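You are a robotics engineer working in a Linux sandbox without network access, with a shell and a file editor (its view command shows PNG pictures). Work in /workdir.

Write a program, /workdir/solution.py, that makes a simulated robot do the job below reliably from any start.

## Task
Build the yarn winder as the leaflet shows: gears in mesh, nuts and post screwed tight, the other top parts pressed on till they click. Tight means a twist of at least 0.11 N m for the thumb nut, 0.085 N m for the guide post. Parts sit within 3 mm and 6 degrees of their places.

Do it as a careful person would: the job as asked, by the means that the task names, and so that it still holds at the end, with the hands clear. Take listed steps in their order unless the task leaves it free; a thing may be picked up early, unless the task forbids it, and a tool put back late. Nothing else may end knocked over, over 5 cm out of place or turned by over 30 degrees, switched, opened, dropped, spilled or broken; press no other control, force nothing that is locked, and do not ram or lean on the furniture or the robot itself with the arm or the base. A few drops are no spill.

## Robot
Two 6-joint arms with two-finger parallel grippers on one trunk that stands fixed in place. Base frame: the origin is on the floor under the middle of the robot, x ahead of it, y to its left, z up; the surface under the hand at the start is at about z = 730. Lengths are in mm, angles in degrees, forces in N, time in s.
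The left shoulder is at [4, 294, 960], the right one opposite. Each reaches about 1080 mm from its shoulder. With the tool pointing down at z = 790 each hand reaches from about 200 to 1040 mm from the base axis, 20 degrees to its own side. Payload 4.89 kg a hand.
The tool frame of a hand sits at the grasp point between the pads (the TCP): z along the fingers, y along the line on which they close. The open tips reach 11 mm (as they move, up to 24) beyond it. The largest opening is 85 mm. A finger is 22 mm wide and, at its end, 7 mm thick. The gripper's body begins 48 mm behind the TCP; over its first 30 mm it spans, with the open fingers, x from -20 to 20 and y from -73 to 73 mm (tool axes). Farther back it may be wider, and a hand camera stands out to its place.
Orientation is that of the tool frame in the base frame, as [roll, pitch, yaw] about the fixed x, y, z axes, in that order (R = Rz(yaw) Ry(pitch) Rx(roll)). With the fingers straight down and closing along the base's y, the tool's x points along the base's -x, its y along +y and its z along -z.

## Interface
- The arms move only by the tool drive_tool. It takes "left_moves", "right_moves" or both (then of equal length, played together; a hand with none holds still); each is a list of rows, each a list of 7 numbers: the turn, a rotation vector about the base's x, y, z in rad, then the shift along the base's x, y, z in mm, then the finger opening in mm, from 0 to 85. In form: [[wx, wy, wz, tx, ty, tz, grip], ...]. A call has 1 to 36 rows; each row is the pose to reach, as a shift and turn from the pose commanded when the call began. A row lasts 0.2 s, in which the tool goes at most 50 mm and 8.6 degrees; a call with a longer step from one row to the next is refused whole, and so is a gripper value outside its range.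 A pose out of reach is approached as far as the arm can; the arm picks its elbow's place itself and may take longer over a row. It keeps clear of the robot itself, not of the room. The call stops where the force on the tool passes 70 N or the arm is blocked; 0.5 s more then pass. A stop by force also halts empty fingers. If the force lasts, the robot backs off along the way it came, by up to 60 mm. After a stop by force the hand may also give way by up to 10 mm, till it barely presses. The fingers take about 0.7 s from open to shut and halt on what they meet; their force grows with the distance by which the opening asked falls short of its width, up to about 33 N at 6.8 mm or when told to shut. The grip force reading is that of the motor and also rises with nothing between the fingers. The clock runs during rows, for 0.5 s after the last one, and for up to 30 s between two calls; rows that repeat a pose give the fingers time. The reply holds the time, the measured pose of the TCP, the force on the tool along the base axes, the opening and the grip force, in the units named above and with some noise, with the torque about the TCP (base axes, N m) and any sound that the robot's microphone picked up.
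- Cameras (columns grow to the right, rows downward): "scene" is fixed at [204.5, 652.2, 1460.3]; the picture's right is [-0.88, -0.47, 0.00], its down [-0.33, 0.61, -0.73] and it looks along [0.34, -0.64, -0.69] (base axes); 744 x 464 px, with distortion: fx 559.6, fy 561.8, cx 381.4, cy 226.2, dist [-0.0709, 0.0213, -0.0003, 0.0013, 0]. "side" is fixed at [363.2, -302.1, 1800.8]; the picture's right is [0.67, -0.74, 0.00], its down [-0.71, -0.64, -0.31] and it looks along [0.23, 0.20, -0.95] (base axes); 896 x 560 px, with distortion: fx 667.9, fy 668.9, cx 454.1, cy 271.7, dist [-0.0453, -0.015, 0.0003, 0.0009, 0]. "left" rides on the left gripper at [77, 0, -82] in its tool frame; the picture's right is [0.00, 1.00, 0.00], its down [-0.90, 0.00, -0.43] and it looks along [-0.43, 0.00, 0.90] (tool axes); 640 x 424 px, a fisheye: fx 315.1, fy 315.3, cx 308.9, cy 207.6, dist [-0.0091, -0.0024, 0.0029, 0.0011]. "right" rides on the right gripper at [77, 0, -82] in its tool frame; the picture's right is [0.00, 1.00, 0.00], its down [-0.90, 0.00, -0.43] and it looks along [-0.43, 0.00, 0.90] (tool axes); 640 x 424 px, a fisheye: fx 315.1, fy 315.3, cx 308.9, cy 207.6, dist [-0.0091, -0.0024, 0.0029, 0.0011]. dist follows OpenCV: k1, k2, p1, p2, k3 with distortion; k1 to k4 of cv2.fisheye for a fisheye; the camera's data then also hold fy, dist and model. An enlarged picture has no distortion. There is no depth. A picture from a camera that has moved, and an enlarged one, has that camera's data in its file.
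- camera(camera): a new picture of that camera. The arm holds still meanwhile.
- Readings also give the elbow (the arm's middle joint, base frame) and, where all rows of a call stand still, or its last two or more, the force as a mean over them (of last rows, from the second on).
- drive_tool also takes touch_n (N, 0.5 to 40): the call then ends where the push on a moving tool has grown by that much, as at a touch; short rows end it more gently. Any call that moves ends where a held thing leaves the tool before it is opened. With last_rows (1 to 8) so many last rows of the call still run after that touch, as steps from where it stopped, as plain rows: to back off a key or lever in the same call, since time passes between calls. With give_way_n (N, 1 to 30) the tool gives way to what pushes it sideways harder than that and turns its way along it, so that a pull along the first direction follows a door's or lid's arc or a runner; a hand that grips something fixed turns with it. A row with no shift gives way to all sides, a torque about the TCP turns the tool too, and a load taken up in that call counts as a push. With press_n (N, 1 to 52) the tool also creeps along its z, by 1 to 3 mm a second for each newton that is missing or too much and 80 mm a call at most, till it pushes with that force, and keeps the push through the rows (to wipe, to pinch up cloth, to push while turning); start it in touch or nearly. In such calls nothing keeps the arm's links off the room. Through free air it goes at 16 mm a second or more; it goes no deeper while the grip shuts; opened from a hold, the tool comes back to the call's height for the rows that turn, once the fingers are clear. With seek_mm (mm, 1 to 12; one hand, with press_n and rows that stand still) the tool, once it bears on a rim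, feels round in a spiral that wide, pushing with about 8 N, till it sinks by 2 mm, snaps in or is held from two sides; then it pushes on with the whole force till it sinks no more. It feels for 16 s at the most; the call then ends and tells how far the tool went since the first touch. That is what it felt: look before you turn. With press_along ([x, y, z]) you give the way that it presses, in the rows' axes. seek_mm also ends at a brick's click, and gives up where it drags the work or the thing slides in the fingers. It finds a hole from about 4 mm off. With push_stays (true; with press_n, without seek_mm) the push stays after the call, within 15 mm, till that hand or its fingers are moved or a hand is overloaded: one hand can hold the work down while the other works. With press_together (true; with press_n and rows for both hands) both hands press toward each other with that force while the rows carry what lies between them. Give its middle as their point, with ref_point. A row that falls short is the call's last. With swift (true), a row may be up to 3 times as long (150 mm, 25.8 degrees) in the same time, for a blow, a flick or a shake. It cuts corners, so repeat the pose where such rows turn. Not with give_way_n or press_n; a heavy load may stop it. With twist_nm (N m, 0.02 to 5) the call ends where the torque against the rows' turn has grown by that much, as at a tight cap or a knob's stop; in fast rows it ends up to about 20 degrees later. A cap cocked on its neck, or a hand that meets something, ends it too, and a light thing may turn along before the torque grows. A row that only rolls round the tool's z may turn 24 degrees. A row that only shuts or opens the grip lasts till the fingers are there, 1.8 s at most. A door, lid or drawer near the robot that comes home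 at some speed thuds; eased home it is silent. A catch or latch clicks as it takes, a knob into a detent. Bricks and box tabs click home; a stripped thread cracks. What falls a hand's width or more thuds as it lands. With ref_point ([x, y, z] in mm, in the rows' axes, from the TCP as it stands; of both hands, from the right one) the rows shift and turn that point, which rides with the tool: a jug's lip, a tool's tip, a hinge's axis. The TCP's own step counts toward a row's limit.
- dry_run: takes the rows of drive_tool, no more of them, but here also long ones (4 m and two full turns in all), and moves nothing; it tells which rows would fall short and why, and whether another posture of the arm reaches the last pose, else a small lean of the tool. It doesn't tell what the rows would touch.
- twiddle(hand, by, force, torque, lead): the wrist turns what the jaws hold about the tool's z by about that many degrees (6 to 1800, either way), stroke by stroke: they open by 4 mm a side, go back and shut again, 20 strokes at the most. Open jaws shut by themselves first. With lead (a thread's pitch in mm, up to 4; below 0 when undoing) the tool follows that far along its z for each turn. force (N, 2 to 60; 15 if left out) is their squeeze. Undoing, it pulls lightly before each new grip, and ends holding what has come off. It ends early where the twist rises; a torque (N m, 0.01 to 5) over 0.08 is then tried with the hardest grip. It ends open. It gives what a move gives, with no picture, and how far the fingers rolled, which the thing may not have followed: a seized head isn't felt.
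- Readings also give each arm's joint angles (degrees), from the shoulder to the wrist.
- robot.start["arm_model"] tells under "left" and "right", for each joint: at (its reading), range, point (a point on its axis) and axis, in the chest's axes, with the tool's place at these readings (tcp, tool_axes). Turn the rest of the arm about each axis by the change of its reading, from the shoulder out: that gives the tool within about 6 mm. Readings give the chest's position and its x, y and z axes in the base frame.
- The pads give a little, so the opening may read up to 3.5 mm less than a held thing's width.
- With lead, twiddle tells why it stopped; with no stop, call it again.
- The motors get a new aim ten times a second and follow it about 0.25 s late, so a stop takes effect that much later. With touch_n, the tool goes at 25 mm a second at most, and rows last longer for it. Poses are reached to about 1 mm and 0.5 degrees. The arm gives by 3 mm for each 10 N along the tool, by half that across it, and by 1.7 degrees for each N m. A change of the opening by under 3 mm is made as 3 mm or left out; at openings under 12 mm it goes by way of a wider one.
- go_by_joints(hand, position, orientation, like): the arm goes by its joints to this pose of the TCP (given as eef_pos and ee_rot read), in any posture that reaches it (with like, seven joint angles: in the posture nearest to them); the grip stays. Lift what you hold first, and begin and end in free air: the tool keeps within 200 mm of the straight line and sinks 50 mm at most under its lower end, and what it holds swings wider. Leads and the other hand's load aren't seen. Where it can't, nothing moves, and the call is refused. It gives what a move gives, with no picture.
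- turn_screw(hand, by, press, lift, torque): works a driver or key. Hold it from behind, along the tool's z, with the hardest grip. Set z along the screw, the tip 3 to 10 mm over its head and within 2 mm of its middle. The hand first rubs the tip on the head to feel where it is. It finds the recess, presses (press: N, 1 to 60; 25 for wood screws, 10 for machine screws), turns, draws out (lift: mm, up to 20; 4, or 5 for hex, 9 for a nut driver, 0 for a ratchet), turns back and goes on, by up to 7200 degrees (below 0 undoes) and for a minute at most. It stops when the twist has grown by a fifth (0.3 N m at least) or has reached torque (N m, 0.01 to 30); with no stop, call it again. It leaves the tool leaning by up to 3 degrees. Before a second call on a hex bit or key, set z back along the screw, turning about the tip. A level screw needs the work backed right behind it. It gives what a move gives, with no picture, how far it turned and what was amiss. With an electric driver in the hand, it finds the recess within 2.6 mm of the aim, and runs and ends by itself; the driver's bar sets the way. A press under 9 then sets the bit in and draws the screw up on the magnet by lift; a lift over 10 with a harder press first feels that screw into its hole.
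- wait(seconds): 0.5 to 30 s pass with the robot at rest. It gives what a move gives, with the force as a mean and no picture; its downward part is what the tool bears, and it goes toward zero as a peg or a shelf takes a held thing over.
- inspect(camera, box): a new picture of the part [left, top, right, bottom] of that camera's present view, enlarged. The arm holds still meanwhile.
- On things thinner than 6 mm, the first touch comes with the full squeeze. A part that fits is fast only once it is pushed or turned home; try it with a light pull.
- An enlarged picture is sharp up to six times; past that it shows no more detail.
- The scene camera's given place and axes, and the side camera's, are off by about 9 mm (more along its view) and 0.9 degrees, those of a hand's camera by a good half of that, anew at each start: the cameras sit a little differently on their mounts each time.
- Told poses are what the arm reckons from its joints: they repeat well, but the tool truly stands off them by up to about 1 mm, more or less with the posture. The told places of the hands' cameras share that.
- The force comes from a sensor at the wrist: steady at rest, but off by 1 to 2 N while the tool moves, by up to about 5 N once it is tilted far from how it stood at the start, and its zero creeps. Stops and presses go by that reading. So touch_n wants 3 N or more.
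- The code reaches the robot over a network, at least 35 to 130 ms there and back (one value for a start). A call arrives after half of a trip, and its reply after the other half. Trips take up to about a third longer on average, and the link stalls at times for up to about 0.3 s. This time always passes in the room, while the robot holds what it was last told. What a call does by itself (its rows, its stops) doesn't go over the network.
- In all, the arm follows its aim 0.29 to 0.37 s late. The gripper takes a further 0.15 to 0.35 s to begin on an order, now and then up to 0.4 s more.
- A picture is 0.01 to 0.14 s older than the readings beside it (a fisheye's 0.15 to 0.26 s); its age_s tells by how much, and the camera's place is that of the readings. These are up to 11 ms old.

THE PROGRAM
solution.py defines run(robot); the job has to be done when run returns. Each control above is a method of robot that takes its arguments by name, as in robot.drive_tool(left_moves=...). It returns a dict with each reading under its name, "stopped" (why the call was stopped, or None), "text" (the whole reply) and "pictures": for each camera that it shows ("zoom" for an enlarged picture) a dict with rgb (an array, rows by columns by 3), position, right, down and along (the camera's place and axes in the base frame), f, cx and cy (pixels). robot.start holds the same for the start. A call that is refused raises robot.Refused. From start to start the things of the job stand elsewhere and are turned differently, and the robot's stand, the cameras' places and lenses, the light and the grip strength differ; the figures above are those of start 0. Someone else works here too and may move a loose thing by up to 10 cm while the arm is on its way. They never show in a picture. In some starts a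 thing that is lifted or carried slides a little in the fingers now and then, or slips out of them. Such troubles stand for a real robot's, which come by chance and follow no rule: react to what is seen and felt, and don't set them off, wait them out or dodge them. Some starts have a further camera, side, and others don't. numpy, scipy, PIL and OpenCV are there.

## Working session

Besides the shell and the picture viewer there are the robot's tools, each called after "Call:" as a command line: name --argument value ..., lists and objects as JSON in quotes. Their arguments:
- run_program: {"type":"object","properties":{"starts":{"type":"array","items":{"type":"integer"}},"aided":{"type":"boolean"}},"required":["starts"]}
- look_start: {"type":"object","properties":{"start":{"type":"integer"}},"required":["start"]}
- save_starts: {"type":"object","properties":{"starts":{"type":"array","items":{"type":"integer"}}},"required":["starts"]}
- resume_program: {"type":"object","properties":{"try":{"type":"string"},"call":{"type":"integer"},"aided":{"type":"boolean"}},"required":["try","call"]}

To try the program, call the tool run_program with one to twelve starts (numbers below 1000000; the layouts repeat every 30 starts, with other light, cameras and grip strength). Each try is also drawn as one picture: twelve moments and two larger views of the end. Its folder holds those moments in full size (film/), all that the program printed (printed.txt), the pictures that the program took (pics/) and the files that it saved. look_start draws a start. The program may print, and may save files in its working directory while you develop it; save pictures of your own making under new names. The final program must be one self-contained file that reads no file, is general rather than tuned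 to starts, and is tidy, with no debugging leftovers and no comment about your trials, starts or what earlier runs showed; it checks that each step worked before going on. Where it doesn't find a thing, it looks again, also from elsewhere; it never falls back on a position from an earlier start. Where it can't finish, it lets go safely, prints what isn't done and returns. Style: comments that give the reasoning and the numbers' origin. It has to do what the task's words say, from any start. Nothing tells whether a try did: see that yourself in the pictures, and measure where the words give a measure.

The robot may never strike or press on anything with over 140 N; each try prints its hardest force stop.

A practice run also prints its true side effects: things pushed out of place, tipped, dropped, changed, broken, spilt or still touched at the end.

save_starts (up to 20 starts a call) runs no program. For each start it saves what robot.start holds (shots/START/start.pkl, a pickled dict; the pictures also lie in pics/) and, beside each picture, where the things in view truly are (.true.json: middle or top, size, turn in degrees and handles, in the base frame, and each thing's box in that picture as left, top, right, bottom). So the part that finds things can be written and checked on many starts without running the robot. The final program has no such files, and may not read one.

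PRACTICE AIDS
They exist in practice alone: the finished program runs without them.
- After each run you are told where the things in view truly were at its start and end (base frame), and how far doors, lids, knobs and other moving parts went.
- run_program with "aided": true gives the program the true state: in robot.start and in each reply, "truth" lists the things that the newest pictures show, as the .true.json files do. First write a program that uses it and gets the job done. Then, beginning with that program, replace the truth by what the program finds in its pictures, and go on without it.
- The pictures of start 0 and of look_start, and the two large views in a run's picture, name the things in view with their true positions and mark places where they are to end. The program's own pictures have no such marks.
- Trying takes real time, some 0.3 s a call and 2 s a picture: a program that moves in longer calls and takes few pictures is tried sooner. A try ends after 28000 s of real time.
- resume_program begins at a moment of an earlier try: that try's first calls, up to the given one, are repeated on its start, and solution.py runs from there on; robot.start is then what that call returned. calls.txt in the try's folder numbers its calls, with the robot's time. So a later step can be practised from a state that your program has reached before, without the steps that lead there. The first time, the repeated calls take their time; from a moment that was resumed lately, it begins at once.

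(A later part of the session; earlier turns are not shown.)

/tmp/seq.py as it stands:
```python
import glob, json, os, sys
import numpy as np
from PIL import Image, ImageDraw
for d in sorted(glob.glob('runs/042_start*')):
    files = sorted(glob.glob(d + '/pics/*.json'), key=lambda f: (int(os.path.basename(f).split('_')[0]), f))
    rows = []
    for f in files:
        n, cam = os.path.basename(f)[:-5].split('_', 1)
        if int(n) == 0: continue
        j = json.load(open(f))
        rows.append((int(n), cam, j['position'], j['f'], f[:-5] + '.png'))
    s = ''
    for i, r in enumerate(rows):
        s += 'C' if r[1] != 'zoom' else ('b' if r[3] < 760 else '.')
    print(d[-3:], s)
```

```bash
cd /workdir && sed -n 1120,1464p solution.py
```

```text
    return score, find_crank(views[0], pose, 12) if kind is LARGE and score else pose


def flipped(kind, pose):
    """The pose of the part end for end in the same place."""
    return pose @ Pose(kind.height * Z, turn(X, 180))


def twins(kind, pose, step):
    """The poses, turned about its axis, in which a part looks as in this one; a round one's by `step`."""
    return rolled(pose, 360, 1 if kind is LARGE else round(360 / (kind.period % 360 or step)))


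class Thing:
    """One part of the kit."""
    mounted = False
    perched = False     # it has dropped onto the winder or onto another part
    tried = False       # an even part has been tried on its pin, so that its top end is known

    def __init__(self, kind, pose):
        self.kind, self.pose = kind, pose

    @property
    def middle(self):
        return self.pose @ self.kind.shape.middle

    @property
    def upright(self):
        return self.pose.axis[2] > 0.9

    @property
    def lying(self):
        return self.kind.lies(self.pose)

    def balls(self):
        points = self.pose @ self.kind.surface
        return np.c_[points, np.zeros(len(points))]

    def blocks(self):
        blocks = [column(self.pose, *cylinder) for cylinder in self.kind.bulk]
        if self.kind is LARGE:
            blocks.append(column(self.pose @ Pose(CRANK), 4, 10, 30))
        return blocks

    def sunk_in(self, blocks):
        """Whether a tenth of its core lies inside these; less is a touch that was measured roughly."""
        core = self.pose @ self.kind.core
        return np.percentile(distances(np.c_[core, np.zeros(len(core))], blocks), 10) < 0


KIT_REACH = 470     # the kit lies about this near its base; other kits farther off have like parts


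class Bench:
    """What is known of the table and the things on it."""

    def __init__(self, base, leaflet, right, near):
        self.base, self.table = base, base.p[2] - BASE_THICK
        self.things = []
        self.neighbours = []        # blocks for what has lain beyond the kit's reach from the first,
        self.strangers = []         # and for whatever else isn't known as a part
        self.winder = [block(base, [*BASE_LOW, -BASE_THICK], [*BASE_HIGH, 0])]
        self.pins = [column(base @ Pose(tip * [1, 1, 0]), 4, 0, tip[2])
                     for name, tip in PINS.items() if name != "crank pin"]
        # The leaflet's stand is loose, so it gets 6 mm more all round for the error of its fit.
        wide = BOARD_WIDE / 2 + 6
        self.row = (base.inv() @ leaflet.p)[0]
        rear = self.row + FOOT_DEEP + 10
        self.room = [block(leaflet @ BOARD, [-6, -wide, -6], [40, wide, BOARD_LONG + 6]),
                     block(leaflet, [0, -wide, 0], [FOOT_DEEP + 6, wide, 8]),
                     block(leaflet, [130, -wide, 0], [FOOT_DEEP + 6, wide, 230]),
                     # Beyond the table's right edge and behind the leaflet there may be walls.
                     block(base, [-2000, -2000, -800], [2000, -right, 2000]),
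                     block(base, [rear, -2000, -800], [2000, 2000, 2000])]
        self.floor = block(base, [-2000, -2000, -40], [10 - near, 2000, -8])
        self.limits = np.array([-near, -right]), np.array([rear, 2000])

    def fixed(self):
        """Blocks for the base with all that is on it."""
        mounted = [row for thing in self.things if thing.mounted for row in thing.blocks()]
        return self.winder + self.pins + mounted

    def known(self, *apart):
        """Blocks for all the parts that have been found."""
        return [row for thing in self.things if thing not in apart for row in thing.blocks()]

    def obstacles(self, *apart):
        return self.winder + self.pins + self.known(*apart) + self.room + self.neighbours + self.strangers

    def loose(self, kind):
        return [thing for thing in self.things if thing.kind is kind and not thing.mounted]

    def missing(self, kind):
        return kind.count - sum(thing.kind is kind for thing in self.things)

    def add(self, thing):
        self.things.append(thing)
        self.strangers = [row for row in self.strangers if not thing.sunk_in([row])]

    def spots(self, views, kind=None):
        """The spots on the table; with `kind`, only what has its colour and isn't known yet."""
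        hidden = self.fixed() + self.room + [self.floor] + (self.known() + self.neighbours if kind else [])
        return [spot for view in views
                for spot in find_spots(view, self.table, hidden, self.base.p[0] + self.row, kind)]

    def match(self, views, spots, kinds, crowded=False):
        """Take those of the spots into the stock that are missing parts of these kinds."""
        hidden, ranked = self.fixed() + self.room, []
        for spot in spots:
            for kind, pose in propose(spot, self.table, filter(self.missing, kinds), hidden, crowded):
                if any(other.kind is kind and other.pose.apart(pose) < 3 for _, other in ranked):
                    continue
                # One picture can mislead (glare whitens brass, a slant view lays a tall part down).
                score = borne_out(views, kind, pose, hidden) or 0
                far = max(0.0, pose.apart(self.base) - KIT_REACH)
                ranked.append((score - far / 300, Thing(kind, pose)))
        # Large parts come first among equals, as a detail of one can look like a small part.
        for score, thing in sorted(ranked, key=lambda item: -item[0] * item[1].kind.height ** 0.1):
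            if score > (0.2 if crowded else 0.15) and self.missing(thing.kind) \
                    and not thing.sunk_in(self.known() + self.neighbours) \
                    and not any(other.sunk_in(thing.blocks()) for other in self.things):
                self.add(thing)

    def take_stock(self, views):
        """Find the missing parts that rest on the table in these views; gives all the spots."""
        spots = self.spots(views)
        self.match(views, spots, KINDS)
        # Parts that touch make one spot, so those that are left are sifted out by colour, large ones first.
        for kind in sorted(KINDS, key=lambda kind: -kind.radius):
            for _ in range(self.missing(kind)):
                self.match(views, self.spots(views, kind), [kind], crowded=True)
        return spots

    def strike(self, views):
        """Strike the loose parts from the stock that these views show to be gone."""
        for thing in [thing for thing in self.things if not thing.mounted and not thing.perched]:
            score = borne_out(views, thing.kind, thing.pose, self.fixed() + self.room)
            if score is not None and score < 0.15:
                self.things.remove(thing)

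    def start_over(self, views):
        """Forget what lies on the table, take stock, and keep what is left of the spots as obstacles."""
        self.things = [thing for thing in self.things if thing.mounted or thing.perched]
        self.strangers, far = [], []
        for whole in self.take_stock(views):
            left = ~behind(whole.points, whole.view.cam.p, self.known(), 10)        # 10 mm of blur and shadow
            spot = Spot(whole.view, whole.points[left], whole.colours[left]) if left.mean() > 0.3 else None
            if spot and spot.size.min() > 13:
                # Strange things are low, but for those in a row with the leaflet: other leaflets.
                tall = (self.base.inv() @ spot.frame.p)[0] > self.row + 20 and spot.size.max() > 90
                half = spot.size / 2
                rows = far if spot.frame.apart(self.base) > KIT_REACH + 30 else self.strangers
                rows.append(block(spot.frame, [*-half, -8], [*half, 280 if tall else 35]))
        self.strangers += far if self.neighbours else []
        self.neighbours = self.neighbours or far


# ---------------------------------------------------------------------------------------------
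# Planning: where the hand takes a part, where it sets it down, and the way between
# ---------------------------------------------------------------------------------------------
PAD = 11.0          # half the width of a finger
SKIM = 1.6          # the fingertips stay this far over the table, whose height is known to 1 mm
BACK = 50.0         # the hand draws back this far from a part that it has set down
HOVER = 65.0        # the hand looks at a part from this far short of it
CHANCE = np.random.default_rng(0)

Way = collections.namedtuple("Way", "about pitch shift endwise deep", defaults=(0, False, False))


class Grasp:
    """A hold on a part. The hand is turned `about` the part's axis, pitched off that axis and
    shifted along its own x; `endwise` puts the pads on the two ends of a lying part, and `deep`
    takes an upright one at its foot."""

    def __init__(self, kind, pose, way, slack, table):
        standing, self.way = not kind.lies(pose), way
        if standing:
            frame, (self.width, height) = pose, kind.grip
            if pose.axis[2] < 0:
                frame, height = flipped(kind, pose), 2
            elif way.deep:
                height = 2.5
            if kind not in (LARGE, EYE):
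                # Turns count from the base's edges, so that some hold runs right along them.
                frame = frame @ Pose([0, 0, 0], turn(Z, -heading(frame.R[:, 0])))
        elif way.endwise:
            frame, self.width, height = pose @ Pose(kind.shape.middle, turn(X, 90)), kind.height, 0
        else:
            # The part's roll about its own axis is of no account.
            frame = Pose(pose.p, turn(Z, heading(pose.axis)) @ turn(Y, angle_between(pose.axis, Z)))
            height = kind.side
        R = frame.R @ turn(Z, way.about) @ turn(Y, way.pitch) @ DOWN
        tip = frame @ (height * Z) + way.shift * R[:, 0]
        sine, cosine = abs(np.sin(np.radians(way.pitch))), abs(np.cos(np.radians(way.pitch)))
        if not standing and not way.endwise:
            crossing = height + way.shift / (R[:, 0] @ pose.axis)
            self.width = 2 * kind.shape.radius_at(crossing + np.linspace(-PAD, PAD, 23) / sine).max()
        self.opening = min(self.width + slack, 85)
        # How much lower than their middle the slanting fingertips (7 mm thick) end.
        dip = PAD * abs(R[2, 0]) + (self.opening / 2 + 7) * abs(R[2, 1])
        if standing:
            # A slanting pad meets a low part with its lower corner. A leaning part is met higher up.
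            inward = min(1.0, abs(way.pitch) / 50) * PAD * R[:, 0] * np.sign(R[:, 0] @ frame.axis)
            tip = tip + inward + (PAD * sine - inward @ frame.axis) * frame.axis
            short = max(0.0, table + SKIM + dip - tip[2])
            tip, self.sound = tip + short * Z, short < 5
        else:
            # As deep as the table allows, or 8 mm past the axis; the pads must reach past it.
            rise = (tip - frame.p - (tip - frame.p) @ frame.axis * frame.axis)[2]
            depth = min((tip[2] - table - SKIM - dip) / -R[2, 2], 8 + rise / -R[2, 2] + 11 * cosine)
            tip = tip + depth * R[:, 2]
            self.sound = depth * sine - rise + PAD * cosine > 2.5 and self.width > 15
        self.tool = Pose(tip - fingertip(self.width) * R[:, 2], R)
        self.hold = self.tool.inv() @ pose
        # Slanting pads mustn't meet a wider stretch of the part first, such as a gear's teeth.
        x, y, z = (self.hold @ kind.skin).T
        between = (np.abs(x) < PAD) & (z < fingertip(self.width))
        self.sound &= way.endwise or not (np.abs(y[between]) > self.width / 2 + 1).any()

    @property
    def hover(self):
        return self.tool + -HOVER * self.tool.axis


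class Planner:
    """Collision checks for one arm, with the parts in `apart` taken off the table."""

    def __init__(self, bench, arm, *apart):
        self.bench, self.arm, self.table = bench, arm, arm.table
        # The idle arm is parked by the time that this one comes near.
        self.blocks, self.known = np.array(bench.obstacles(*apart) + robot_body(arm.side)), {}
        self.blocks[:, :3] += arm.base.p - bench.base.p     # the two arms reckon places up to 2 mm apart

    def gap(self, tool, opening, load=None):
        """Room left round the hand, its load and the arm; below 0 if the pose can't be had."""
        arm = posture(self.arm.side, tool)
        if arm is None:
            return -np.inf
        hand = placed(tool, hand_balls(round(opening)))
        forearm = arm[1][-10:-1]
        # By dry_run the arm stops where the hand comes within 20 mm of its own forearm.
        folded = (cdist(hand[:, :3], forearm[:, :3]) - hand[:, 3:] - forearm[:, 3]).min() < 25
        if folded or (hand[:, 2] - hand[:, 3]).min() < self.table + SKIM - 0.7:
            return -np.inf
        if load is not None:
            hand = np.vstack([hand, placed(tool, load)])
        links = min(clearance(arm[1], self.blocks), (arm[1][:, 2] - arm[1][:, 3]).min() - self.table)
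        return min(clearance(hand, self.blocks), links - 5)

    def cost(self, poses, opening):
        """What speaks against working in these poses: little room, a wound-up wrist, a long reach."""
        room = np.inf
        for pose in poses:
            room = min(room, self.gap(pose, opening))
            if room < 1.5:          # poses are reached to about 1 mm
                return np.inf
        roll = posture(self.arm.side, poses[0])[0]
        reach = np.linalg.norm((poses[0].p - SHOULDER * [1, self.arm.side, 1])[:2])
        return 12 / min(room, 20) + (roll / 140) ** 4 + abs(roll) / 500 + (reach / 900) ** 4

    def grasps(self, kind, pose, ways):
        """The feasible ones of these ways as (cost, grasp), the best first."""
        found, lowest = [], (pose @ kind.surface)[:, 2].min()
        for way in ways:
            # 7 mm beside each pad forgive a rough measurement; in a tight place less must do.
            for slack, penalty in ((14, 0), (8, 1.5), (5, 4)):
                grasp = Grasp(kind, pose, way, slack, lowest if lowest > self.table + 5 else self.table)
                halfway = grasp.tool + -20 * grasp.tool.axis
                cost = self.cost([grasp.tool, halfway, grasp.hover], grasp.opening) if grasp.sound else np.inf
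                if cost < np.inf:
                    found.append((cost + penalty + 8 * abs(grasp.tool.R[2, 1]) + abs(way.shift) / 8, grasp))
                    break
        return sorted(found, key=lambda item: item[0])

    def setting_down(self, grasp, pose):
        """The cost of leaving a part, held so, on the table in this pose."""
        tool = pose @ grasp.hold.inv()
        # Fingertips that reach lower than the part touch first, and it drops the last few mm.
        hand = placed(tool, hand_balls(round(grasp.opening)))
        tool = tool + np.clip(self.table + SKIM - (hand[:, 2] - hand[:, 3]).min(), 1, 7) * Z
        clear = tool + -BACK * tool.axis
        turning = tool.askew(grasp.tool) / 10
        return self.cost([tool, tool + 25 * Z, clear, clear + 60 * Z], grasp.opening) + turning

    def detours(self, start, goal):
        """Corners of the plain ways: the straight one, then ever higher and wider ones."""
        yield [goal]
        shoulder, top = SHOULDER * [1, self.arm.side, 1], max(start.p[2], goal.p[2])
        for rise, back in sorted(itertools.product((0, 15, 35, 60, 100, 150, 220), (0, 70, 160, 280)), key=sum):
            lifted = [Pose([*pose.p[:2], top + rise], pose.R) for pose in (start, goal)]
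            drawn = [pose + back * unit((shoulder - pose.p) * [1, 1, 0]) for pose in lifted]
            # At arm's length the hand can only rise as it draws back.
            lifted = [pose if posture(self.arm.side, pose) else None for pose in lifted]
            yield [pose for pose in (lifted[0], *(drawn if back else ()), lifted[1], goal) if pose]

    def explore(self, start, goal, free):
        """Corners of a way out of a nook, or None: trees of random steps grow from both ends till they meet."""
        def nearest(tree, pose):
            return min(tree, key=lambda way: way[-1].apart(pose) + 80 * way[-1].askew(pose))

        straight, trees = glide(self.arm.side, start, goal, 20, 10), ([[start]], [[goal]])
        for own, other in [trees, trees[::-1]] * 250:
            aim = straight[CHANCE.integers(len(straight))]
            aim = aim.turned(spin(CHANCE.normal(0, 0.25, 3))) + CHANCE.normal(80 * Z, 110)
            way = nearest(own, aim)
            way = way + glide(self.arm.side, way[-1], aim, 50, 20)[:1]
            if free(way[-2:]):
                own.append(way)
                rest = nearest(other, way[-1])
                if free([way[-1], rest[-1]]):
                    return (way + rest[::-1] if own is trees[0] else rest + way[::-1])[1:]
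        return None

    def route(self, start, goal, opening, load=None):
        """Corners of the lowest free way to the goal; None if there is none.

        A low way keeps a part's fall short if it slips."""
        def free(corners):
            poses = [pose for a, b in zip(corners, corners[1:]) for pose in glide(self.arm.side, a, b, 12, 6)]
            poses = [pose for first in range(7) for pose in poses[first::7]]        # a coarse pass first
            return all(self.gap(pose, opening, load) >= min(
                room, *(gap + growth * np.linalg.norm(pose.p - p) for gap, p in ends)) for pose in poses)

        # 12 mm of room allow for cut corners; near the ends there needn't be more than they have.
        ends = [(max(self.gap(pose, opening, load), -3) - 1, pose.p) for pose in (start, goal)]
        for room, growth in ((12, 0.15), (8, 0.05), (4, 0.02)):
            plain = (corners for corners in self.detours(start, goal) if free([start] + corners))
            corners = next(plain, None) or self.explore(start, goal, free)
            if corners:
                return corners
        return None

    def free_places(self, near):
        """Bare places on the table in front of the base, the roomy ones near that point first."""
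        base, low = self.bench.base, self.bench.limits[0]
        places = [base @ [x, y, -BASE_THICK] for x in np.arange(-125, low[0] + 90, -40) for y in range(-280, 400, 40)]
        rated = []
        for place in places:
            place[2] = self.table
            room = clearance(np.r_[place + 10 * Z, 0][None], self.blocks)
            if room > 55:           # half the longest part, and 10 mm
                rated.append((np.linalg.norm(place - near) - 4 * min(room, 95), place))
        return [place for _, place in sorted(rated, key=lambda item: item[0])]
```

```bash
cd /workdir && ls -d runs/*start21 runs/*start51 runs/*start81 runs/*start111 2>/dev/null; sed -i "s#runs/042_start\*#' + sys.argv[1] + '#" /tmp/seq.py; python3 /tmp/seq.py 'runs/036_start*'; cat dev/devrun.py; cat dev/r_lost.py; cat dev/rep.py; cat dev/lib.py; sed -n 425,460p runs/042_start111/calls.txt | tr '\n' ';'
```

```text
runs/036_start21
runs/037_start51
runs/042_start111
t20 CbbbbbbbbCCCbbbbbbbbCCC..........................bbbb............bb........bb..bb.......................bbb..bb.................
t21 CbbbbbbbbCCCbbbbbbbbCCC...............................bbb....................bb........bb..bb.......................bbb..bb...........
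t22 CbbbbbbbbCCCbbbbbbbbCCC...........................bC.bbbb............bb........bb..bb....................................bbb.bbb..bb...............
t23 CbbbbbbbbCCCbbbbbbbbCCC...............................bb.............bb........bb..bb..bb....................................bbb..bb..bb...........
t24 CbbbbbbbbCCCbbbbbbbbCCC...........................bbb....................bb........bb..bb................................bbb..bb..bb...............
t25 CbbbbbbbbCCCbbbbbbbbCCC...........................bbbb............bb........bb..bb...................bbb..bb...............
t26 CbbbbbbbbCCCbbbbbbbbCCC.......................bbbb............bb............bb..bb................................bbb..bbbbbbbbbCCCCCC..bb...............
t27 CbbbbbbbbCCCbbbbbbbbCCC...............................bb.............bbb.......bb..bb...................bbb..bb...........
t28 CbbbbbbbbCCCbbbbbbbbCCC.............................bbbb..C............bb........bb..bb...........................bbb..bb...........
t29 CbbbbbbbbCCCbbbbbbbbCCC.....C....................bb..bbb............bb........bb..bb..bb........................bb.bbb..bb...............
import pickle,time
_n=[0,0]; _truth=[None]
TN={'spacer':'gear spacer','platter':'yarn platter'}
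def TRUTH(kind,pose):
    T=_truth[0]
    if not T: return ''
    T=T['things'] if isinstance(T,dict) else T
    c=pose@(kind.shape.middle+(4*Z if kind is LARGE else 0.5*Z if kind is EYE else 0))
    ts=[t for t in T if t['name']==TN.get(kind.name,kind.name)]
    if not ts: return 'T:none'
    t=min(ts,key=lambda t:np.linalg.norm(t['centre']-c))
    return f"T:{(np.array(t['centre'])-c).round(1)} tilt {t['tilt']}/{angle_between(pose.axis,Z):.0f} yaw {t['yaw']}/{heading(pose.R[:,0]):.0f}"
def HOLD(arm,view,fitted,support):
    pose=view.tool@arm.hold; kind=arm.held.kind
    print("hold",kind.name,round(support,2),((fitted@kind.shape.middle-pose@kind.shape.middle)@arm.tool.R).round(2),np.degrees(Rotation.from_matrix(fitted.R@pose.R.T).as_rotvec()@arm.tool.R).round(1),round(arm.opening,1),TRUTH(kind,fitted),'dbg',_n[0]+1)
    DEBUG(view,kind.shape,fitted)
def DEBUG(view,shape,pose,tag=""):
    im=view.pic['rgb'].copy()
    for u,v in view.contour(shape,pose)[1]: cv2.circle(im,(int(round(u*8)),int(round(v*8))),8,(255,0,255),-1,cv2.LINE_AA,3)
    _n[0]+=1; cv2.imwrite(f"dbg{_n[0]:03d}{tag}.jpg",im[...,::-1])
    pickle.dump((view.pic,view.tool.p,view.tool.R,view.cam.p,view.cam.R,view.opening,pose.p,pose.R),open(f"dbg{_n[0]:03d}{tag}.pkl","wb"))
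def enc(o):
    if isinstance(o,Kind): return ('K',o.name)
    if isinstance(o,(Pose,Thing,Bench)): return ('O',type(o).__name__,{k:enc(v) for k,v in o.__dict__.items()})
    if isinstance(o,list): return [enc(v) for v in o]
    return o
def dec(o):
    if isinstance(o,tuple) and len(o) and isinstance(o[0],str):
        if o[0]=='K': return [k for k in KINDS if k.name==o[1]][0]
        if o[0]=='O':
            c=globals()[o[1]]; x=c.__new__(c); x.__dict__.update({k:dec(v) for k,v in o[2].items()}); return x
    if isinstance(o,list): return [dec(v) for v in o]
    return o
def CHECKPOINT(b,tag):
    arms=[{k:(b.bench.things.index(v) if k=='held' and v else enc(v)) for k,v in a.__dict__.items() if k not in('robot','reply')} for a in b.arms]
    pickle.dump((enc(b.bench),arms),open(f"ck{_n[1]}.pkl","wb")); print("== checkpoint",tag,"call",_n[1],"cpu",round(time.process_time()),flush=True)
def RESTORE(robot):
    b=Builder(Counted(robot)); _n[1]=CALL
    R=b.arms[0].robot; R.start={'pictures':{n:R.camera(camera=n)['pictures'][n] for n in('left','right')}}
    bench,arms=pickle.loads(CK); b.bench=dec(bench)
    b.bench.__dict__.setdefault('neighbours',[])
    for a,d in zip(b.arms,arms):
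        for k,v in d.items():
            if k not in('tool','opening'): setattr(a,k,b.bench.things[v] if k=='held' and v is not None else dec(v))
    return b
def GO_ON(b,last=None):
    for step in STEPS[sum(t.mounted for t in b.bench.things):last]:
        b.persist(b.mount,step); CHECKPOINT(b,step.name)
    b.withdraw()
class Counted:
    def __init__(s,r): s._r=r
    def __getattr__(s,k):
        f=getattr(s._r,k)
        if k in('start','Refused'): return f
        def g(**a):
            _n[1]+=1; r=f(**a)
            if r.get('truth') and k in('camera','inspect'): _truth[0]=r['truth']
            if r.get('heard'): print('   [',_n[1],'heard',r['heard'],']')
            if r.get('stopped') and k=='drive_tool' and not('touch_n' in a or 'press_n' in a) or 'left the tool' in (r.get('stopped') or ''): print('   [',_n[1],'stopped',r['stopped'],r['left_eef_pos'],r['right_eef_pos'],']')
            return r
        return g
def SHOW(r,tag=""):
    print("##",tag,r["text"].replace("\n"," | ")[:900])
def STATE(a,tag=""):
    r=a.reply; print("##",tag,"t",r["clock"],"p",a.tool.p.round(2),"yaw",round(lean_and_yaw(a.tool.R)[1],1),"lean",np.degrees(lean_and_yaw(a.tool.R)[0]).round(1),"F",r[a.name+"_wrist_force"],"T",r[a.name+"_torque"],"open",a.opening,r[a.name+"_gripper_force"],"stop",r["stopped"])
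_print=print
def print(*a,**k):
    with open('log.txt','a') as f: _print(*a,file=f)
    if a and isinstance(a[0],str) and a[0].startswith(('The yarn','Stopped','SETBACK')): _print(*[str(x)[:90] for x in a])
def PERCHED(b,views,kind,low,high,score,pose):
    _n[0]+=1
    T=_truth[0]; T=T['things'] if isinstance(T,dict) else T
    bench=b.bench
    pickle.dump((kind.name,[(v.pic,v.tool.p,v.tool.R,v.cam.p,v.cam.R,v.opening) for v in views],low,high,bench.winder+bench.pins+bench.known()+bench.room,T),open(f"perchB{_n[0]:03d}.pkl","wb"))
    print("perched",kind.name,_n[0],len(views),round(score,2),(pose@kind.shape.middle).round(1),TRUTH(kind,pose))
_run=run
def run(robot): _run(Counted(robot))
_drive=Arm.drive
def drive(self,poses,**o):
    before=self.tool
    try: r=_drive(self,poses,**o)
    except Setback as e:
        print("REFUSED",self.name,before.p.round(),poses[0].p.round(),round(np.degrees(np.linalg.norm(Rotation.from_matrix(poses[0].R@before.R.T).as_rotvec())),1),len(poses)); raise
    d=np.linalg.norm(self.tool.p-poses[-1].p); a=np.degrees(np.linalg.norm(Rotation.from_matrix(poses[-1].R@self.tool.R.T).as_rotvec()))
    if not r['stopped'] and 'press_n' not in o and (d>4 or a>2):
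        print("SHORT",_n[1],self.name,round(d),round(a,1),'from',before.p.round(),'at',self.tool.p.round(),'to',poses[-1].p.round(),'lean',np.degrees(lean_and_yaw(poses[-1].R)[0]).round(),'yaw',round(lean_and_yaw(poses[-1].R)[1]),r[self.name+'_joint angles'],r[self.name+'_elbow'],'|',r['text'][:400].split('clock')[0])
    return r
Arm.drive=drive
def run(robot):
    b=RESTORE(robot)
    th=b.bench.loose(LOSTKIND)[0]; b.bench.things.remove(th)
    a=b.arms[LOSTARM]; th.pose=Pose(a.tool.p-30*Z); b.lost.append(th)
    GO_ON(b,LAST)
def rep(name,*pairs):
    p='/workdir/dev/src/'+name
    s=open(p).read()
    for a,b in zip(pairs[::2],pairs[1::2]):
        if isinstance(a,tuple):
            i=s.index(a[0]); j=s.index(a[1],i) if a[1] else len(s); s=s[:i]+b+s[j:]
        else:
            assert a in s,('missing',a); assert s.count(a)==1,('many',a); s=s.replace(a,b)
    open(p,'w').write(s)
import glob,pickle,sys,json
for _f in sorted(glob.glob('/workdir/dev/src/[0-8]*.py')): exec(compile(open(_f).read(),_f,'exec'))
def tool_of(pic,p):
    u,s,v=np.linalg.svd(np.stack([pic['right'],pic['down'],pic['along']],1))
    return Pose(p,u@v@CAMERA.R.T)
def draw(view,shape,pose,im=None,col=(255,0,255),hidden=()):
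    im=view.pic['rgb'].copy() if im is None else im
    for u,v in view.contour(shape,pose,hidden)[1]: cv2.circle(im,(int(round(u*8)),int(round(v*8))),6,col,-1,cv2.LINE_AA,3)
    return im
def sheet(ims,f,w=4,sz=None):
    if sz: ims=[cv2.resize(i,sz,interpolation=cv2.INTER_AREA) for i in ims]
    while len(ims)%w: ims.append(ims[0]*0)
    cv2.imwrite(f,np.vstack([np.hstack(ims[i:i+w]) for i in range(0,len(ims),w)])[...,::-1])
def dbg(run,n):
    f=glob.glob(f'/workdir/runs/{run}/dbg{n:03d}*.pkl')[0]
    pic,tp,tR,cp,cR,op,p,R=pickle.load(open(f,'rb'))
    tool=Pose(tp,tR); return View(pic,tool,tool.inv()@Pose(cp,cR),op),Pose(p,R)
425 1269.1 s drive_tool;426 1269.2 s inspect;427 1270.8 s drive_tool;428 1272.9 s drive_tool;429 1275.5 s drive_tool;430 1277.0 s drive_tool;431 1278.3 s drive_tool;432 1280.4 s drive_tool;433 1282.3 s drive_tool;434 1284.4 s drive_tool;435 1284.4 s inspect;436 1286.6 s drive_tool;437 1286.6 s inspect;438 1288.1 s drive_tool;439 1288.2 s inspect;440 1291.7 s drive_tool;441 1291.8 s inspect;442 1293.9 s drive_tool;443 1293.9 s inspect;444 1298.1 s drive_tool;445 1298.1 s inspect;446 1302.2 s drive_tool;447 1302.3 s inspect;448 1304.6 s drive_tool;449 1304.7 s inspect;450 1324.8 s drive_tool;451 1328.7 s drive_tool;452 1329.8 s drive_tool;453 1331.9 s drive_tool;454 1333.4 s drive_tool;455 1335.1 s drive_tool;456 1336.4 s drive_tool;457 1338.0 s drive_tool;458 1339.1 s drive_tool;459 1343.1 s drive_tool;460 1346.4 s drive_tool;
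```

```bash
cd /workdir && sed -n 345,745p solution.py
```

```text
    """Brightness, redness and blueness as logarithms, so that light and colour cast only add."""
    r, g, b = np.moveaxis(np.log(np.asarray(rgb, np.float32) + 12), -1, 0)
    return np.stack([(r + g + b) / 3, r - g, b - g], -1)


def sample(image, uv):
    flat = uv.reshape(len(uv), -1, 2).astype(np.float32)
    out = cv2.remap(image, flat[..., 0], flat[..., 1], cv2.INTER_LINEAR,
                    borderMode=cv2.BORDER_REPLICATE)
    return out.reshape(uv.shape[:-1] + image.shape[2:])


class View:
    """A picture of a hand's camera, with the tool's pose and opening when it was taken."""

    def __init__(self, picture, tool, mount, opening):
        self.pic, self.tool, self.opening = picture, tool, opening
        self.cam = tool @ mount
        self.fisheye = picture.get("model") == "fisheye"
        self.size = np.array(picture["rgb"].shape[1::-1])
        self.colour = log_colour(picture["rgb"])
        # Shadows change the brightness but hardly the hue, so hue counts double for edges.
        self.edges = self.colour * np.float32([1, 2, 2])

    def project(self, points):
        """Pixels of these points, by OpenCV's fisheye model or, in an enlarged picture, a pinhole's."""
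        pic = self.pic
        local = (np.asarray(points, float) - self.cam.p) @ self.cam.R
        xy, depth = local[..., :2], local[..., 2:]
        if self.fisheye:
            angle = np.arctan2(np.linalg.norm(xy, axis=-1, keepdims=True), depth)
            xy = unit(xy) * angle * np.polyval([*pic["dist"][::-1], 1], angle ** 2)
        else:
            xy = xy / np.maximum(depth, 1.0)
        return xy * [pic["f"], pic.get("fy", pic["f"])] + [pic["cx"], pic["cy"]]

    def ray(self, uv):
        """Directions in which these pixels look; the distortion is so slight that one step undoes it."""
        pic = self.pic
        xy = (np.asarray(uv, float) - [pic["cx"], pic["cy"]]) / [pic["f"], pic.get("fy", pic["f"])]
        radius = np.linalg.norm(xy, axis=-1, keepdims=True)
        angle = np.arctan(radius)
        if self.fisheye:
            angle = radius / np.polyval([*pic["dist"][::-1], 1], radius ** 2)
        return np.concatenate([unit(xy) * np.sin(angle), np.cos(angle)], -1) @ self.cam.R.T

    def on_plane(self, uv, height):
        """Where the rays of these pixels meet a level plane."""
        ray = self.ray(uv)
        return self.cam.p + ray * (height - self.cam.p[2]) / np.minimum(ray[..., 2:], -1e-3)

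    def px_per_mm(self, point):
        side = unit(np.cross(point - self.cam.p, self.cam.R[:, 1]))
        return float(np.linalg.norm(self.project(point + side) - self.project(point)))

    def shows(self, points, margin=1.0):
        """Which points are inside the picture and not behind the hand's own fingers."""
        uv = self.project(points)
        inside = ((uv > 3) & (uv < self.size - 4)).all(-1)
        inside &= unit(points - self.cam.p) @ self.cam.axis > 0.5   # the image circle ends at 60 degrees
        tip, half = fingertip(self.opening), self.opening / 2
        hand = [block(self.tool, [-20, -45, -103], [20, 45, -48])]
        for pose in (self.tool, self.tool @ Pose([0, 0, 0], turn(Z, 180))):
            hand += [block(pose, [-11, half, tip - 45], [11, half + 13, tip]),
                     block(pose, [-20, half, -100], [20, half + 38, tip - 42])]
        return inside & ~behind(points, self.cam.p, hand, margin)

    def contour(self, shape, pose, hidden=()):
        """The shape's contour clear of the `hidden` blocks: its points, their pixels and normals."""
        points, tangents = shape.contour(pose.inv() @ self.cam.p)
        world = pose @ points
        keep = self.shows(world) & ~behind(world, self.cam.p, hidden, 0.0)
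        uv = self.project(world[keep])
        along = unit(self.project(world[keep] + 0.05 * tangents[keep] @ pose.R.T) - uv)
        return points[keep], uv, along[:, ::-1] * [1, -1]


EDGE = 0.03         # a step in log colour per pixel that counts as half an edge; grain is far less


def search(view, shape, poses, reach, grain=1.0, hidden=(), up=Z):
    """Slide each pose by up to `reach` at right angles to `up`; gives (score, pose), best first.

    The score is the share of the contour that has edges: about 0.6 for a thing in plain view, under
    0.15 for bare table. `grain` is the pixel size in mm to which the picture is reduced for this."""
    scale = view.px_per_mm(poses[0].p)
    shrink = min(1.0, 1 / (scale * grain))
    image = cv2.resize(view.edges, None, fx=shrink, fy=shrink, interpolation=cv2.INTER_AREA)
    image = cv2.GaussianBlur(image, (0, 0), 0.7)
    n = int(np.ceil(reach * scale * shrink))
    outlines = [view.contour(shape, pose, hidden)[1:] for pose in poses]
    pixels = [np.rint((uv + 0.5) * shrink - 0.5).astype(int) for uv, _ in outlines]
    if min(len(px) for px in pixels) < 12:
        return [(0.0, poses[0])]
    low, high = np.vstack(pixels).min(0) - n, np.vstack(pixels).max(0) + n + 1
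    image = np.pad(image, ((n + 2, n + 2), (n + 2, n + 2), (0, 0)), "edge")
    gy, gx = np.gradient(image[low[1] + n + 2:high[1] + n + 2, low[0] + n + 2:high[0] + n + 2],
                         axis=(0, 1))
    across = np.array([np.linalg.norm(gx * np.cos(a) + gy * np.sin(a), axis=-1)
                       for a in np.arange(12) * np.pi / 12])
    # An edge counts for the direction that it has, and not for the one across it.
    maps = np.maximum(across - np.roll(across, 6, 0), 0) / (across.max(0) + 2 * EDGE)
    found = []
    for pose, px, (_, normal) in zip(poses, pixels, outlines):
        kinds = np.rint(np.arctan2(normal[:, 1], normal[:, 0]) * 12 / np.pi).astype(int) % 12
        total = sum(maps[k, v - n:v + n + 1, u - n:u + n + 1] for k, (u, v) in zip(kinds, px - low))
        dv, du = np.unravel_index(total.argmax(), total.shape)
        middle = pose @ shape.middle
        ray = view.ray(view.project(middle) + np.array([du - n, dv - n]) / shrink)
        seen = view.cam.p + ray * ((middle - view.cam.p) @ up) / (ray @ up)
        found.append((float(total.max()) / len(px), pose + (seen - middle)))
    return sorted(found, key=lambda item: -item[0])


def refine(view, shape, pose, freedom, reach=1.5, hidden=()):
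    """Least-squares fit of a nearly right pose; gives it and the share of contour that has edges.

    Each row of `freedom` is a motion (shift in mm, turn in rad about the shape's middle) by
    which the pose is uncertain."""
    freedom = np.asarray(freedom, float)
    start, middle = pose, pose @ shape.middle

    def posed(amounts):
        motion = amounts @ freedom
        return start.turned(spin(motion[3:]), middle) + motion[:3]

    scale = view.px_per_mm(middle)
    image = cv2.GaussianBlur(view.edges, (0, 0), 0.8)
    amounts, support = np.zeros(len(freedom)), 0.0
    finest = max(1.0, 0.15 * scale)
    for width in np.geomspace(max(reach * scale, 1.5 * finest), finest, 6):
        pose = posed(amounts)
        points, uv, normal = view.contour(shape, pose, hidden)
        if len(points) < 12:
            return start, 0.0
        steps = np.arange(-np.ceil(2 * width) - 2, np.ceil(2 * width) + 2.1, 0.5)
        along = normal[:, None, None, ::-1] * [1, -1] * np.linspace(-2, 2, 5)[:, None]
        strip = sample(image, uv[:, None, None] + normal[:, None, None] * steps[:, None, None] + along)
        strip = strip.mean(2)
        slope = np.linalg.norm(strip[:, 2:] - strip[:, :-2], axis=-1)
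        before, here, after = slope[:, :-2], slope[:, 1:-1], slope[:, 2:]
        offset = steps[2:-2] + 0.25 * (before - after) / np.minimum(before - 2 * here + after, -1e-6)
        # Every edge near a contour point pulls on it, by its strength and nearness.
        strength = ((here > before) & (here >= after)) * here ** 2 / (here ** 2 + EDGE ** 2)
        rates = np.stack([((view.project(posed(amounts + 0.01 * e) @ points) - uv) * normal).sum(1)
                          for e in np.eye(len(freedom))], 1) * 100
        # The errors of neighbouring points go together: a contour is worth about ten measurements.
        change, prior = np.zeros(len(freedom)), len(points) / 10 * max(0.15 * scale, 0.3, width / 3) ** 2
        for _ in range(8):
            near = np.exp(-np.minimum(((offset - (rates @ change)[:, None]) / width) ** 2, 50))
            weight = strength * near
            pull = (weight * np.where(strength > 0, offset, 0)).sum(1)
            change = np.linalg.solve(rates.T @ (rates * weight.sum(1)[:, None]) + prior * np.eye(len(change)),
                                     rates.T @ pull - prior * amounts)
        amounts = amounts + change
        support = float(weight.max(1).mean())
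    return posed(amounts), support


def motions(shifts=(), turns=()):
    """Rows for refine: shifts as vectors in mm, turns as vectors in degrees."""
    return [[*s, 0, 0, 0] for s in shifts] + [[0, 0, 0, *np.radians(t)] for t in turns]


# ---------------------------------------------------------------------------------------------
# Reach and clearance
# ---------------------------------------------------------------------------------------------
# Link lengths as robot.start["arm_model"] gives them; the left arm mirrors the right one.
SHOULDER, UPPER_ARM, FOREARM, OFFSET, WRIST, HAND = np.array([60.0, 420, 960]), 425, 392, 134, 100, 242
PARK = np.array([380.0, 400, 1080])     # the left hand waits high up before its own shoulder


def robot_body(side):
    """Blocks for the deck that bears the arms, and for the other arm's shoulder and hand while it waits.

    They are 10 to 20 mm larger than the room that dry_run tells an arm to keep out of."""
    return [block(Pose([0, 0, 0]), [-600, -700, 0], [180, 700, 810]),
            block(Pose([0, -side * 360, 0]), [-200, -155, 0], [200, 155, 1500], 90),
            column(Pose(PARK * [1, -side, 1]), 110, -30, 500)]


def posture(side, tool):
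    """Roll of the last joint, and balls (x, y, z, radius) that cover the arm, for a tool pose.

    None where a joint would be near its limit or the arm near a stretched or flat posture."""
    origin = SHOULDER * [1, side, 1]
    wrist = tool.p - HAND * tool.axis - origin
    if np.hypot(*wrist[:2]) < 200:
        return None
    out = bearing(heading(wrist) + side * np.degrees(np.arcsin(OFFSET / np.hypot(*wrist[:2]))))
    across = np.array([-out[1], out[0], 0])
    link = unit(np.cross(tool.axis, across))
    knuckle = wrist - WRIST * link
    r, h = knuckle @ out, knuckle[2]
    bend = np.arccos(np.clip((r * r + h * h - UPPER_ARM ** 2 - FOREARM ** 2) / (2 * UPPER_ARM * FOREARM), -1, 1))
    lift = np.arctan2(r, h) - np.arctan2(FOREARM * np.sin(bend), UPPER_ARM + FOREARM * np.cos(bend))
    roll = np.degrees(np.arctan2(np.cross(link, tool.R[:, 0]) @ tool.axis, -link @ tool.R[:, 0]))
    if not 14 < np.degrees(bend) < 152 or abs(tool.axis @ across) > 0.9 or abs(roll) > 170:
        return None
    elbow = UPPER_ARM * (np.sin(lift) * out + np.cos(lift) * Z)
    end = r * out + h * Z
    # Each link's ends, its radius as it shows in the robot's pictures, and the number of balls.
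    links = [(wrist + 60 * tool.axis, wrist - 20 * tool.axis, 42, 3), (wrist, knuckle - 20 * link, 43, 4),
             (knuckle, end + side * 15 * across, 46, 5), (end, elbow, 48, 9), (elbow, elbow, 70, 1)]
    return roll, np.vstack([np.c_[origin + np.linspace(a, b, n), np.full(n, radius)]
                            for a, b, radius, n in links])


@functools.lru_cache
def hand_balls(opening):
    """Balls that cover the gripper and its camera, in the tool frame; the tips as bare points.

    The sizes of fingers and body are the data sheet's, the rest is as the hand's pictures show it."""
    tip, half = fingertip(opening), opening / 2
    balls = []
    for side in (-1, 1):
        for x in (-11, -5.5, 0, 5.5, 11):
            for back, thick in ((0, 7), (6, 13), (14, 13), (22, 13), (30, 13), (38, 13)):
                balls += [(x, side * (half + out), tip - back, 0) for out in (0, thick)]
        # The linkage: from the finger's root out to its knee, and on to the knuckle by the palm.
        root, knee = np.array([half + 8, tip - 42]), np.array([half + 25, tip - 48])
        knuckle = np.array([55 + half / 5, -64 - half / 2])
        for y, z in np.vstack([np.linspace(root, knee, 3), np.linspace(knee, knuckle, 6)[1:]]):
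            balls += [(x, side * y, z, 8) for x in (-10, 10)]
        balls += [(0, side * 10, -66, 20), (0, side * 22, -82, 22)]
    balls += [(0, 0, z, 40) for z in (-120, -145, -170)]
    balls += [(-43, 0, -102, 27), (52, 0, -114, 13), (81, 0, -100, 23)]
    return np.array(balls, float)


def placed(pose, balls):
    return np.c_[pose @ balls[:, :3], balls[:, 3]]


def distances(balls, blocks):
    """How far each ball is from the nearest block."""
    if not len(blocks):
        return np.full(len(balls), 1e6)
    blocks = np.asarray(blocks)
    local = np.einsum("kbi,kij->kbj", balls[:, :3] - blocks[:, None, :3], blocks[:, 3:12].reshape(-1, 3, 3))
    over = np.abs(local) - blocks[:, None, 12:15]
    rounded = blocks[:, 15:]
    x, y, z = over[..., 0] + rounded, over[..., 1] + rounded, over[..., 2]
    flat = np.hypot(np.maximum(x, 0), np.maximum(y, 0)) + np.minimum(np.maximum(x, y), 0) - rounded
    gap = np.hypot(np.maximum(flat, 0), np.maximum(z, 0)) + np.minimum(np.maximum(flat, z), 0)
    return gap.min(0) - balls[:, 3]


def clearance(balls, blocks):
    return float(distances(balls, blocks).min())


def lean_and_yaw(R):
    lean = swing(-Z, R[:, 2])
    return lean, heading((spin(-lean) @ R @ DOWN)[:, 0])


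def upright(R):
    """The same tool axes without their lean."""
    return turn(Z, lean_and_yaw(R)[1]) @ DOWN


def glide(side, start, end, shift, degrees):
    """Poses on the straight way between two, at most so far apart, without the first.

    The wrist can't turn endlessly, so the yaw goes the way round that its last joint allows."""
    (lean0, yaw0), (lean1, yaw1) = lean_and_yaw(start.R), lean_and_yaw(end.R)
    yaw = wrap(yaw1 - yaw0)
    ends = posture(side, start), posture(side, end)
    if all(ends):
        yaw += 360 * round((ends[1][0] - ends[0][0] - yaw) / 360)
    n = int(np.ceil(max(1, start.apart(end) / shift,
                        (abs(yaw) + np.degrees(np.linalg.norm(lean1 - lean0))) / degrees)))
    return [Pose(start.p + t * (end.p - start.p),
                 spin(lean0 + t * (lean1 - lean0)) @ turn(Z, yaw0 + t * yaw) @ DOWN)
            for t in np.arange(1, n + 1) / n]


# ---------------------------------------------------------------------------------------------
# An arm
# ---------------------------------------------------------------------------------------------
class Setback(Exception):
    """A step went wrong in a way that another attempt may mend."""


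class Failure(Exception):
    """The job can't be finished."""


class Arm:
    def __init__(self, robot, name):
        self.robot, self.name, self.side = robot, name, 1 if name == "left" else -1
        self.mount = CAMERA         # where its camera truly sits, once calibrated
        self.base = None            # the winder's base as this arm reckons it
        self.park = Pose(PARK * [1, self.side, 1], DOWN)
        self.asked = 85.0           # the opening last asked for
        self.held = None            # the Thing in its jaws,
        self.hold = None            # that thing's pose in the tool frame, and
        self.width = 0.0            # the opening read as they had shut on it
        self.sounds = []
        self.read(robot.start)

    def read(self, reply):
        self.reply = reply
        self.sounds += [reply["heard"]] if reply.get("heard") else []
        angles = reply[self.name + "_ee_rot"]
        self.tool = Pose(reply[self.name + "_eef_pos"],
                         Rotation.from_euler("xyz", angles, degrees=True).as_matrix())
        self.opening = float(np.clip(reply[self.name + "_gripper_width"], 0, 85))
        return reply

    def call(self, control, **arguments):
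        try:
            return getattr(self.robot, control)(**arguments)
        except self.robot.Refused as refusal:
            raise Setback(f"{control} was refused: {refusal}") from None

    @property
    def table(self):
        return self.base.p[2] - BASE_THICK

    @property
    def force(self):
        return np.array(self.reply[self.name + "_wrist_force"])

    @property
    def emptied(self):
        """Whether the jaws have shut on since they took a part, by more than the pads give."""
        return self.width - self.opening > 4

    def height_over(self, goal):
        """How much higher than this pose the held part is."""
        return (self.tool @ self.hold).p[2] - goal.p[2]

    def drive(self, poses, **options):
        """One call through these poses, which count from where the tool is measured to be."""
        rows = [[*Rotation.from_matrix(pose.R @ self.tool.R.T).as_rotvec(), *(pose.p - self.tool.p),
                 self.asked] for pose in poses]
        return self.read(self.call("drive_tool", **{self.name + "_moves": np.round(rows, 5).tolist()}, **options))

    def move(self, *goals, step=45.0, settle=1, **options):
        """Go through the goals on straight lines; gives why it was stopped, or None.

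        Rows stay under the robot's limit of 50 mm and 8.6 degrees; `settle` more let the arm catch up."""
        poses = []
        for start, end in zip((self.tool, *goals), goals):
            poses += glide(self.side, start, end, step, 8.0)
        poses += poses[-1:] * settle
        # A call's turn must stay under half a circle to be written as one rotation vector.
        for first in range(0, len(poses), 20):
            part = poses[max(first - 1, 0):first + 20]
            if self.drive(part, **options)["stopped"]:
                break
            # The robot keeps clear of itself without a word. Letting off a 40 N push takes up 12 mm.
            if self.tool.apart(part[-1]) > 20 or self.tool.askew(part[-1]) > 0.15:
                raise Setback(f"the {self.name} arm falls short of a pose")
        if not self.held and "left the tool" in (self.reply["stopped"] or ""):
            # What the fingertips only pressed on counts as held, too.
            return self.move(goals[-1], step=step, settle=settle, **options)
        return self.reply["stopped"]

    def jaws(self, opening):
        self.asked = float(np.clip(opening, 0, 85))
        return self.drive([self.tool] * 2)

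    def shut_on(self, width):
        """Grip something this wide as hard as the jaws can; gives whether it is between them.

        The full force takes an order 6.8 mm under the width, and the pads give by up to 3.5 mm."""
        self.jaws(width - 9)
        self.width = self.opening
        return -4.5 < self.opening - width < 2

    def look(self, point=None, radius=None):
        """A whole picture, or one enlarged round a point so that it shows that radius."""
        if point is None:
            picture = self.call("camera", camera=self.name)["pictures"][self.name]
        else:
            lens = View(self.robot.start["pictures"][self.name], self.tool, self.mount, self.opening)
            half = np.clip(radius * lens.px_per_mm(point), 40, lens.size[1] / 2 - 1)
            centre = np.clip(lens.project(point), half, lens.size - 1 - half)
            box = [int(v) for v in (*(centre - half), *(centre + half))]
            picture = self.call("inspect", camera=self.name, box=box)["pictures"]["zoom"]
        # The picture's axes come with more digits than the tool's angles do.
        axes = Rotation.from_matrix(np.column_stack([picture[k] for k in ("right", "down", "along")]))
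        return View(picture, Pose(self.tool.p, axes.as_matrix() @ CAMERA.R.T), self.mount, self.opening)


def aimed(point, distance, yaw, pitch=0.0):
    """The tool pose from which the camera has this point in the middle of its picture.

    At pitch 0 the fingers point down; at 25.5 degrees the camera does."""
    R = turn(Z, yaw) @ turn(Y, pitch) @ DOWN
    return Pose(point - R @ (CAMERA.p + distance * CAMERA.axis), R)


# ---------------------------------------------------------------------------------------------
# The base, and the calibration of a hand's camera on it
# ---------------------------------------------------------------------------------------------
TABLE = 730.0       # about; each arm measures it by the base
```

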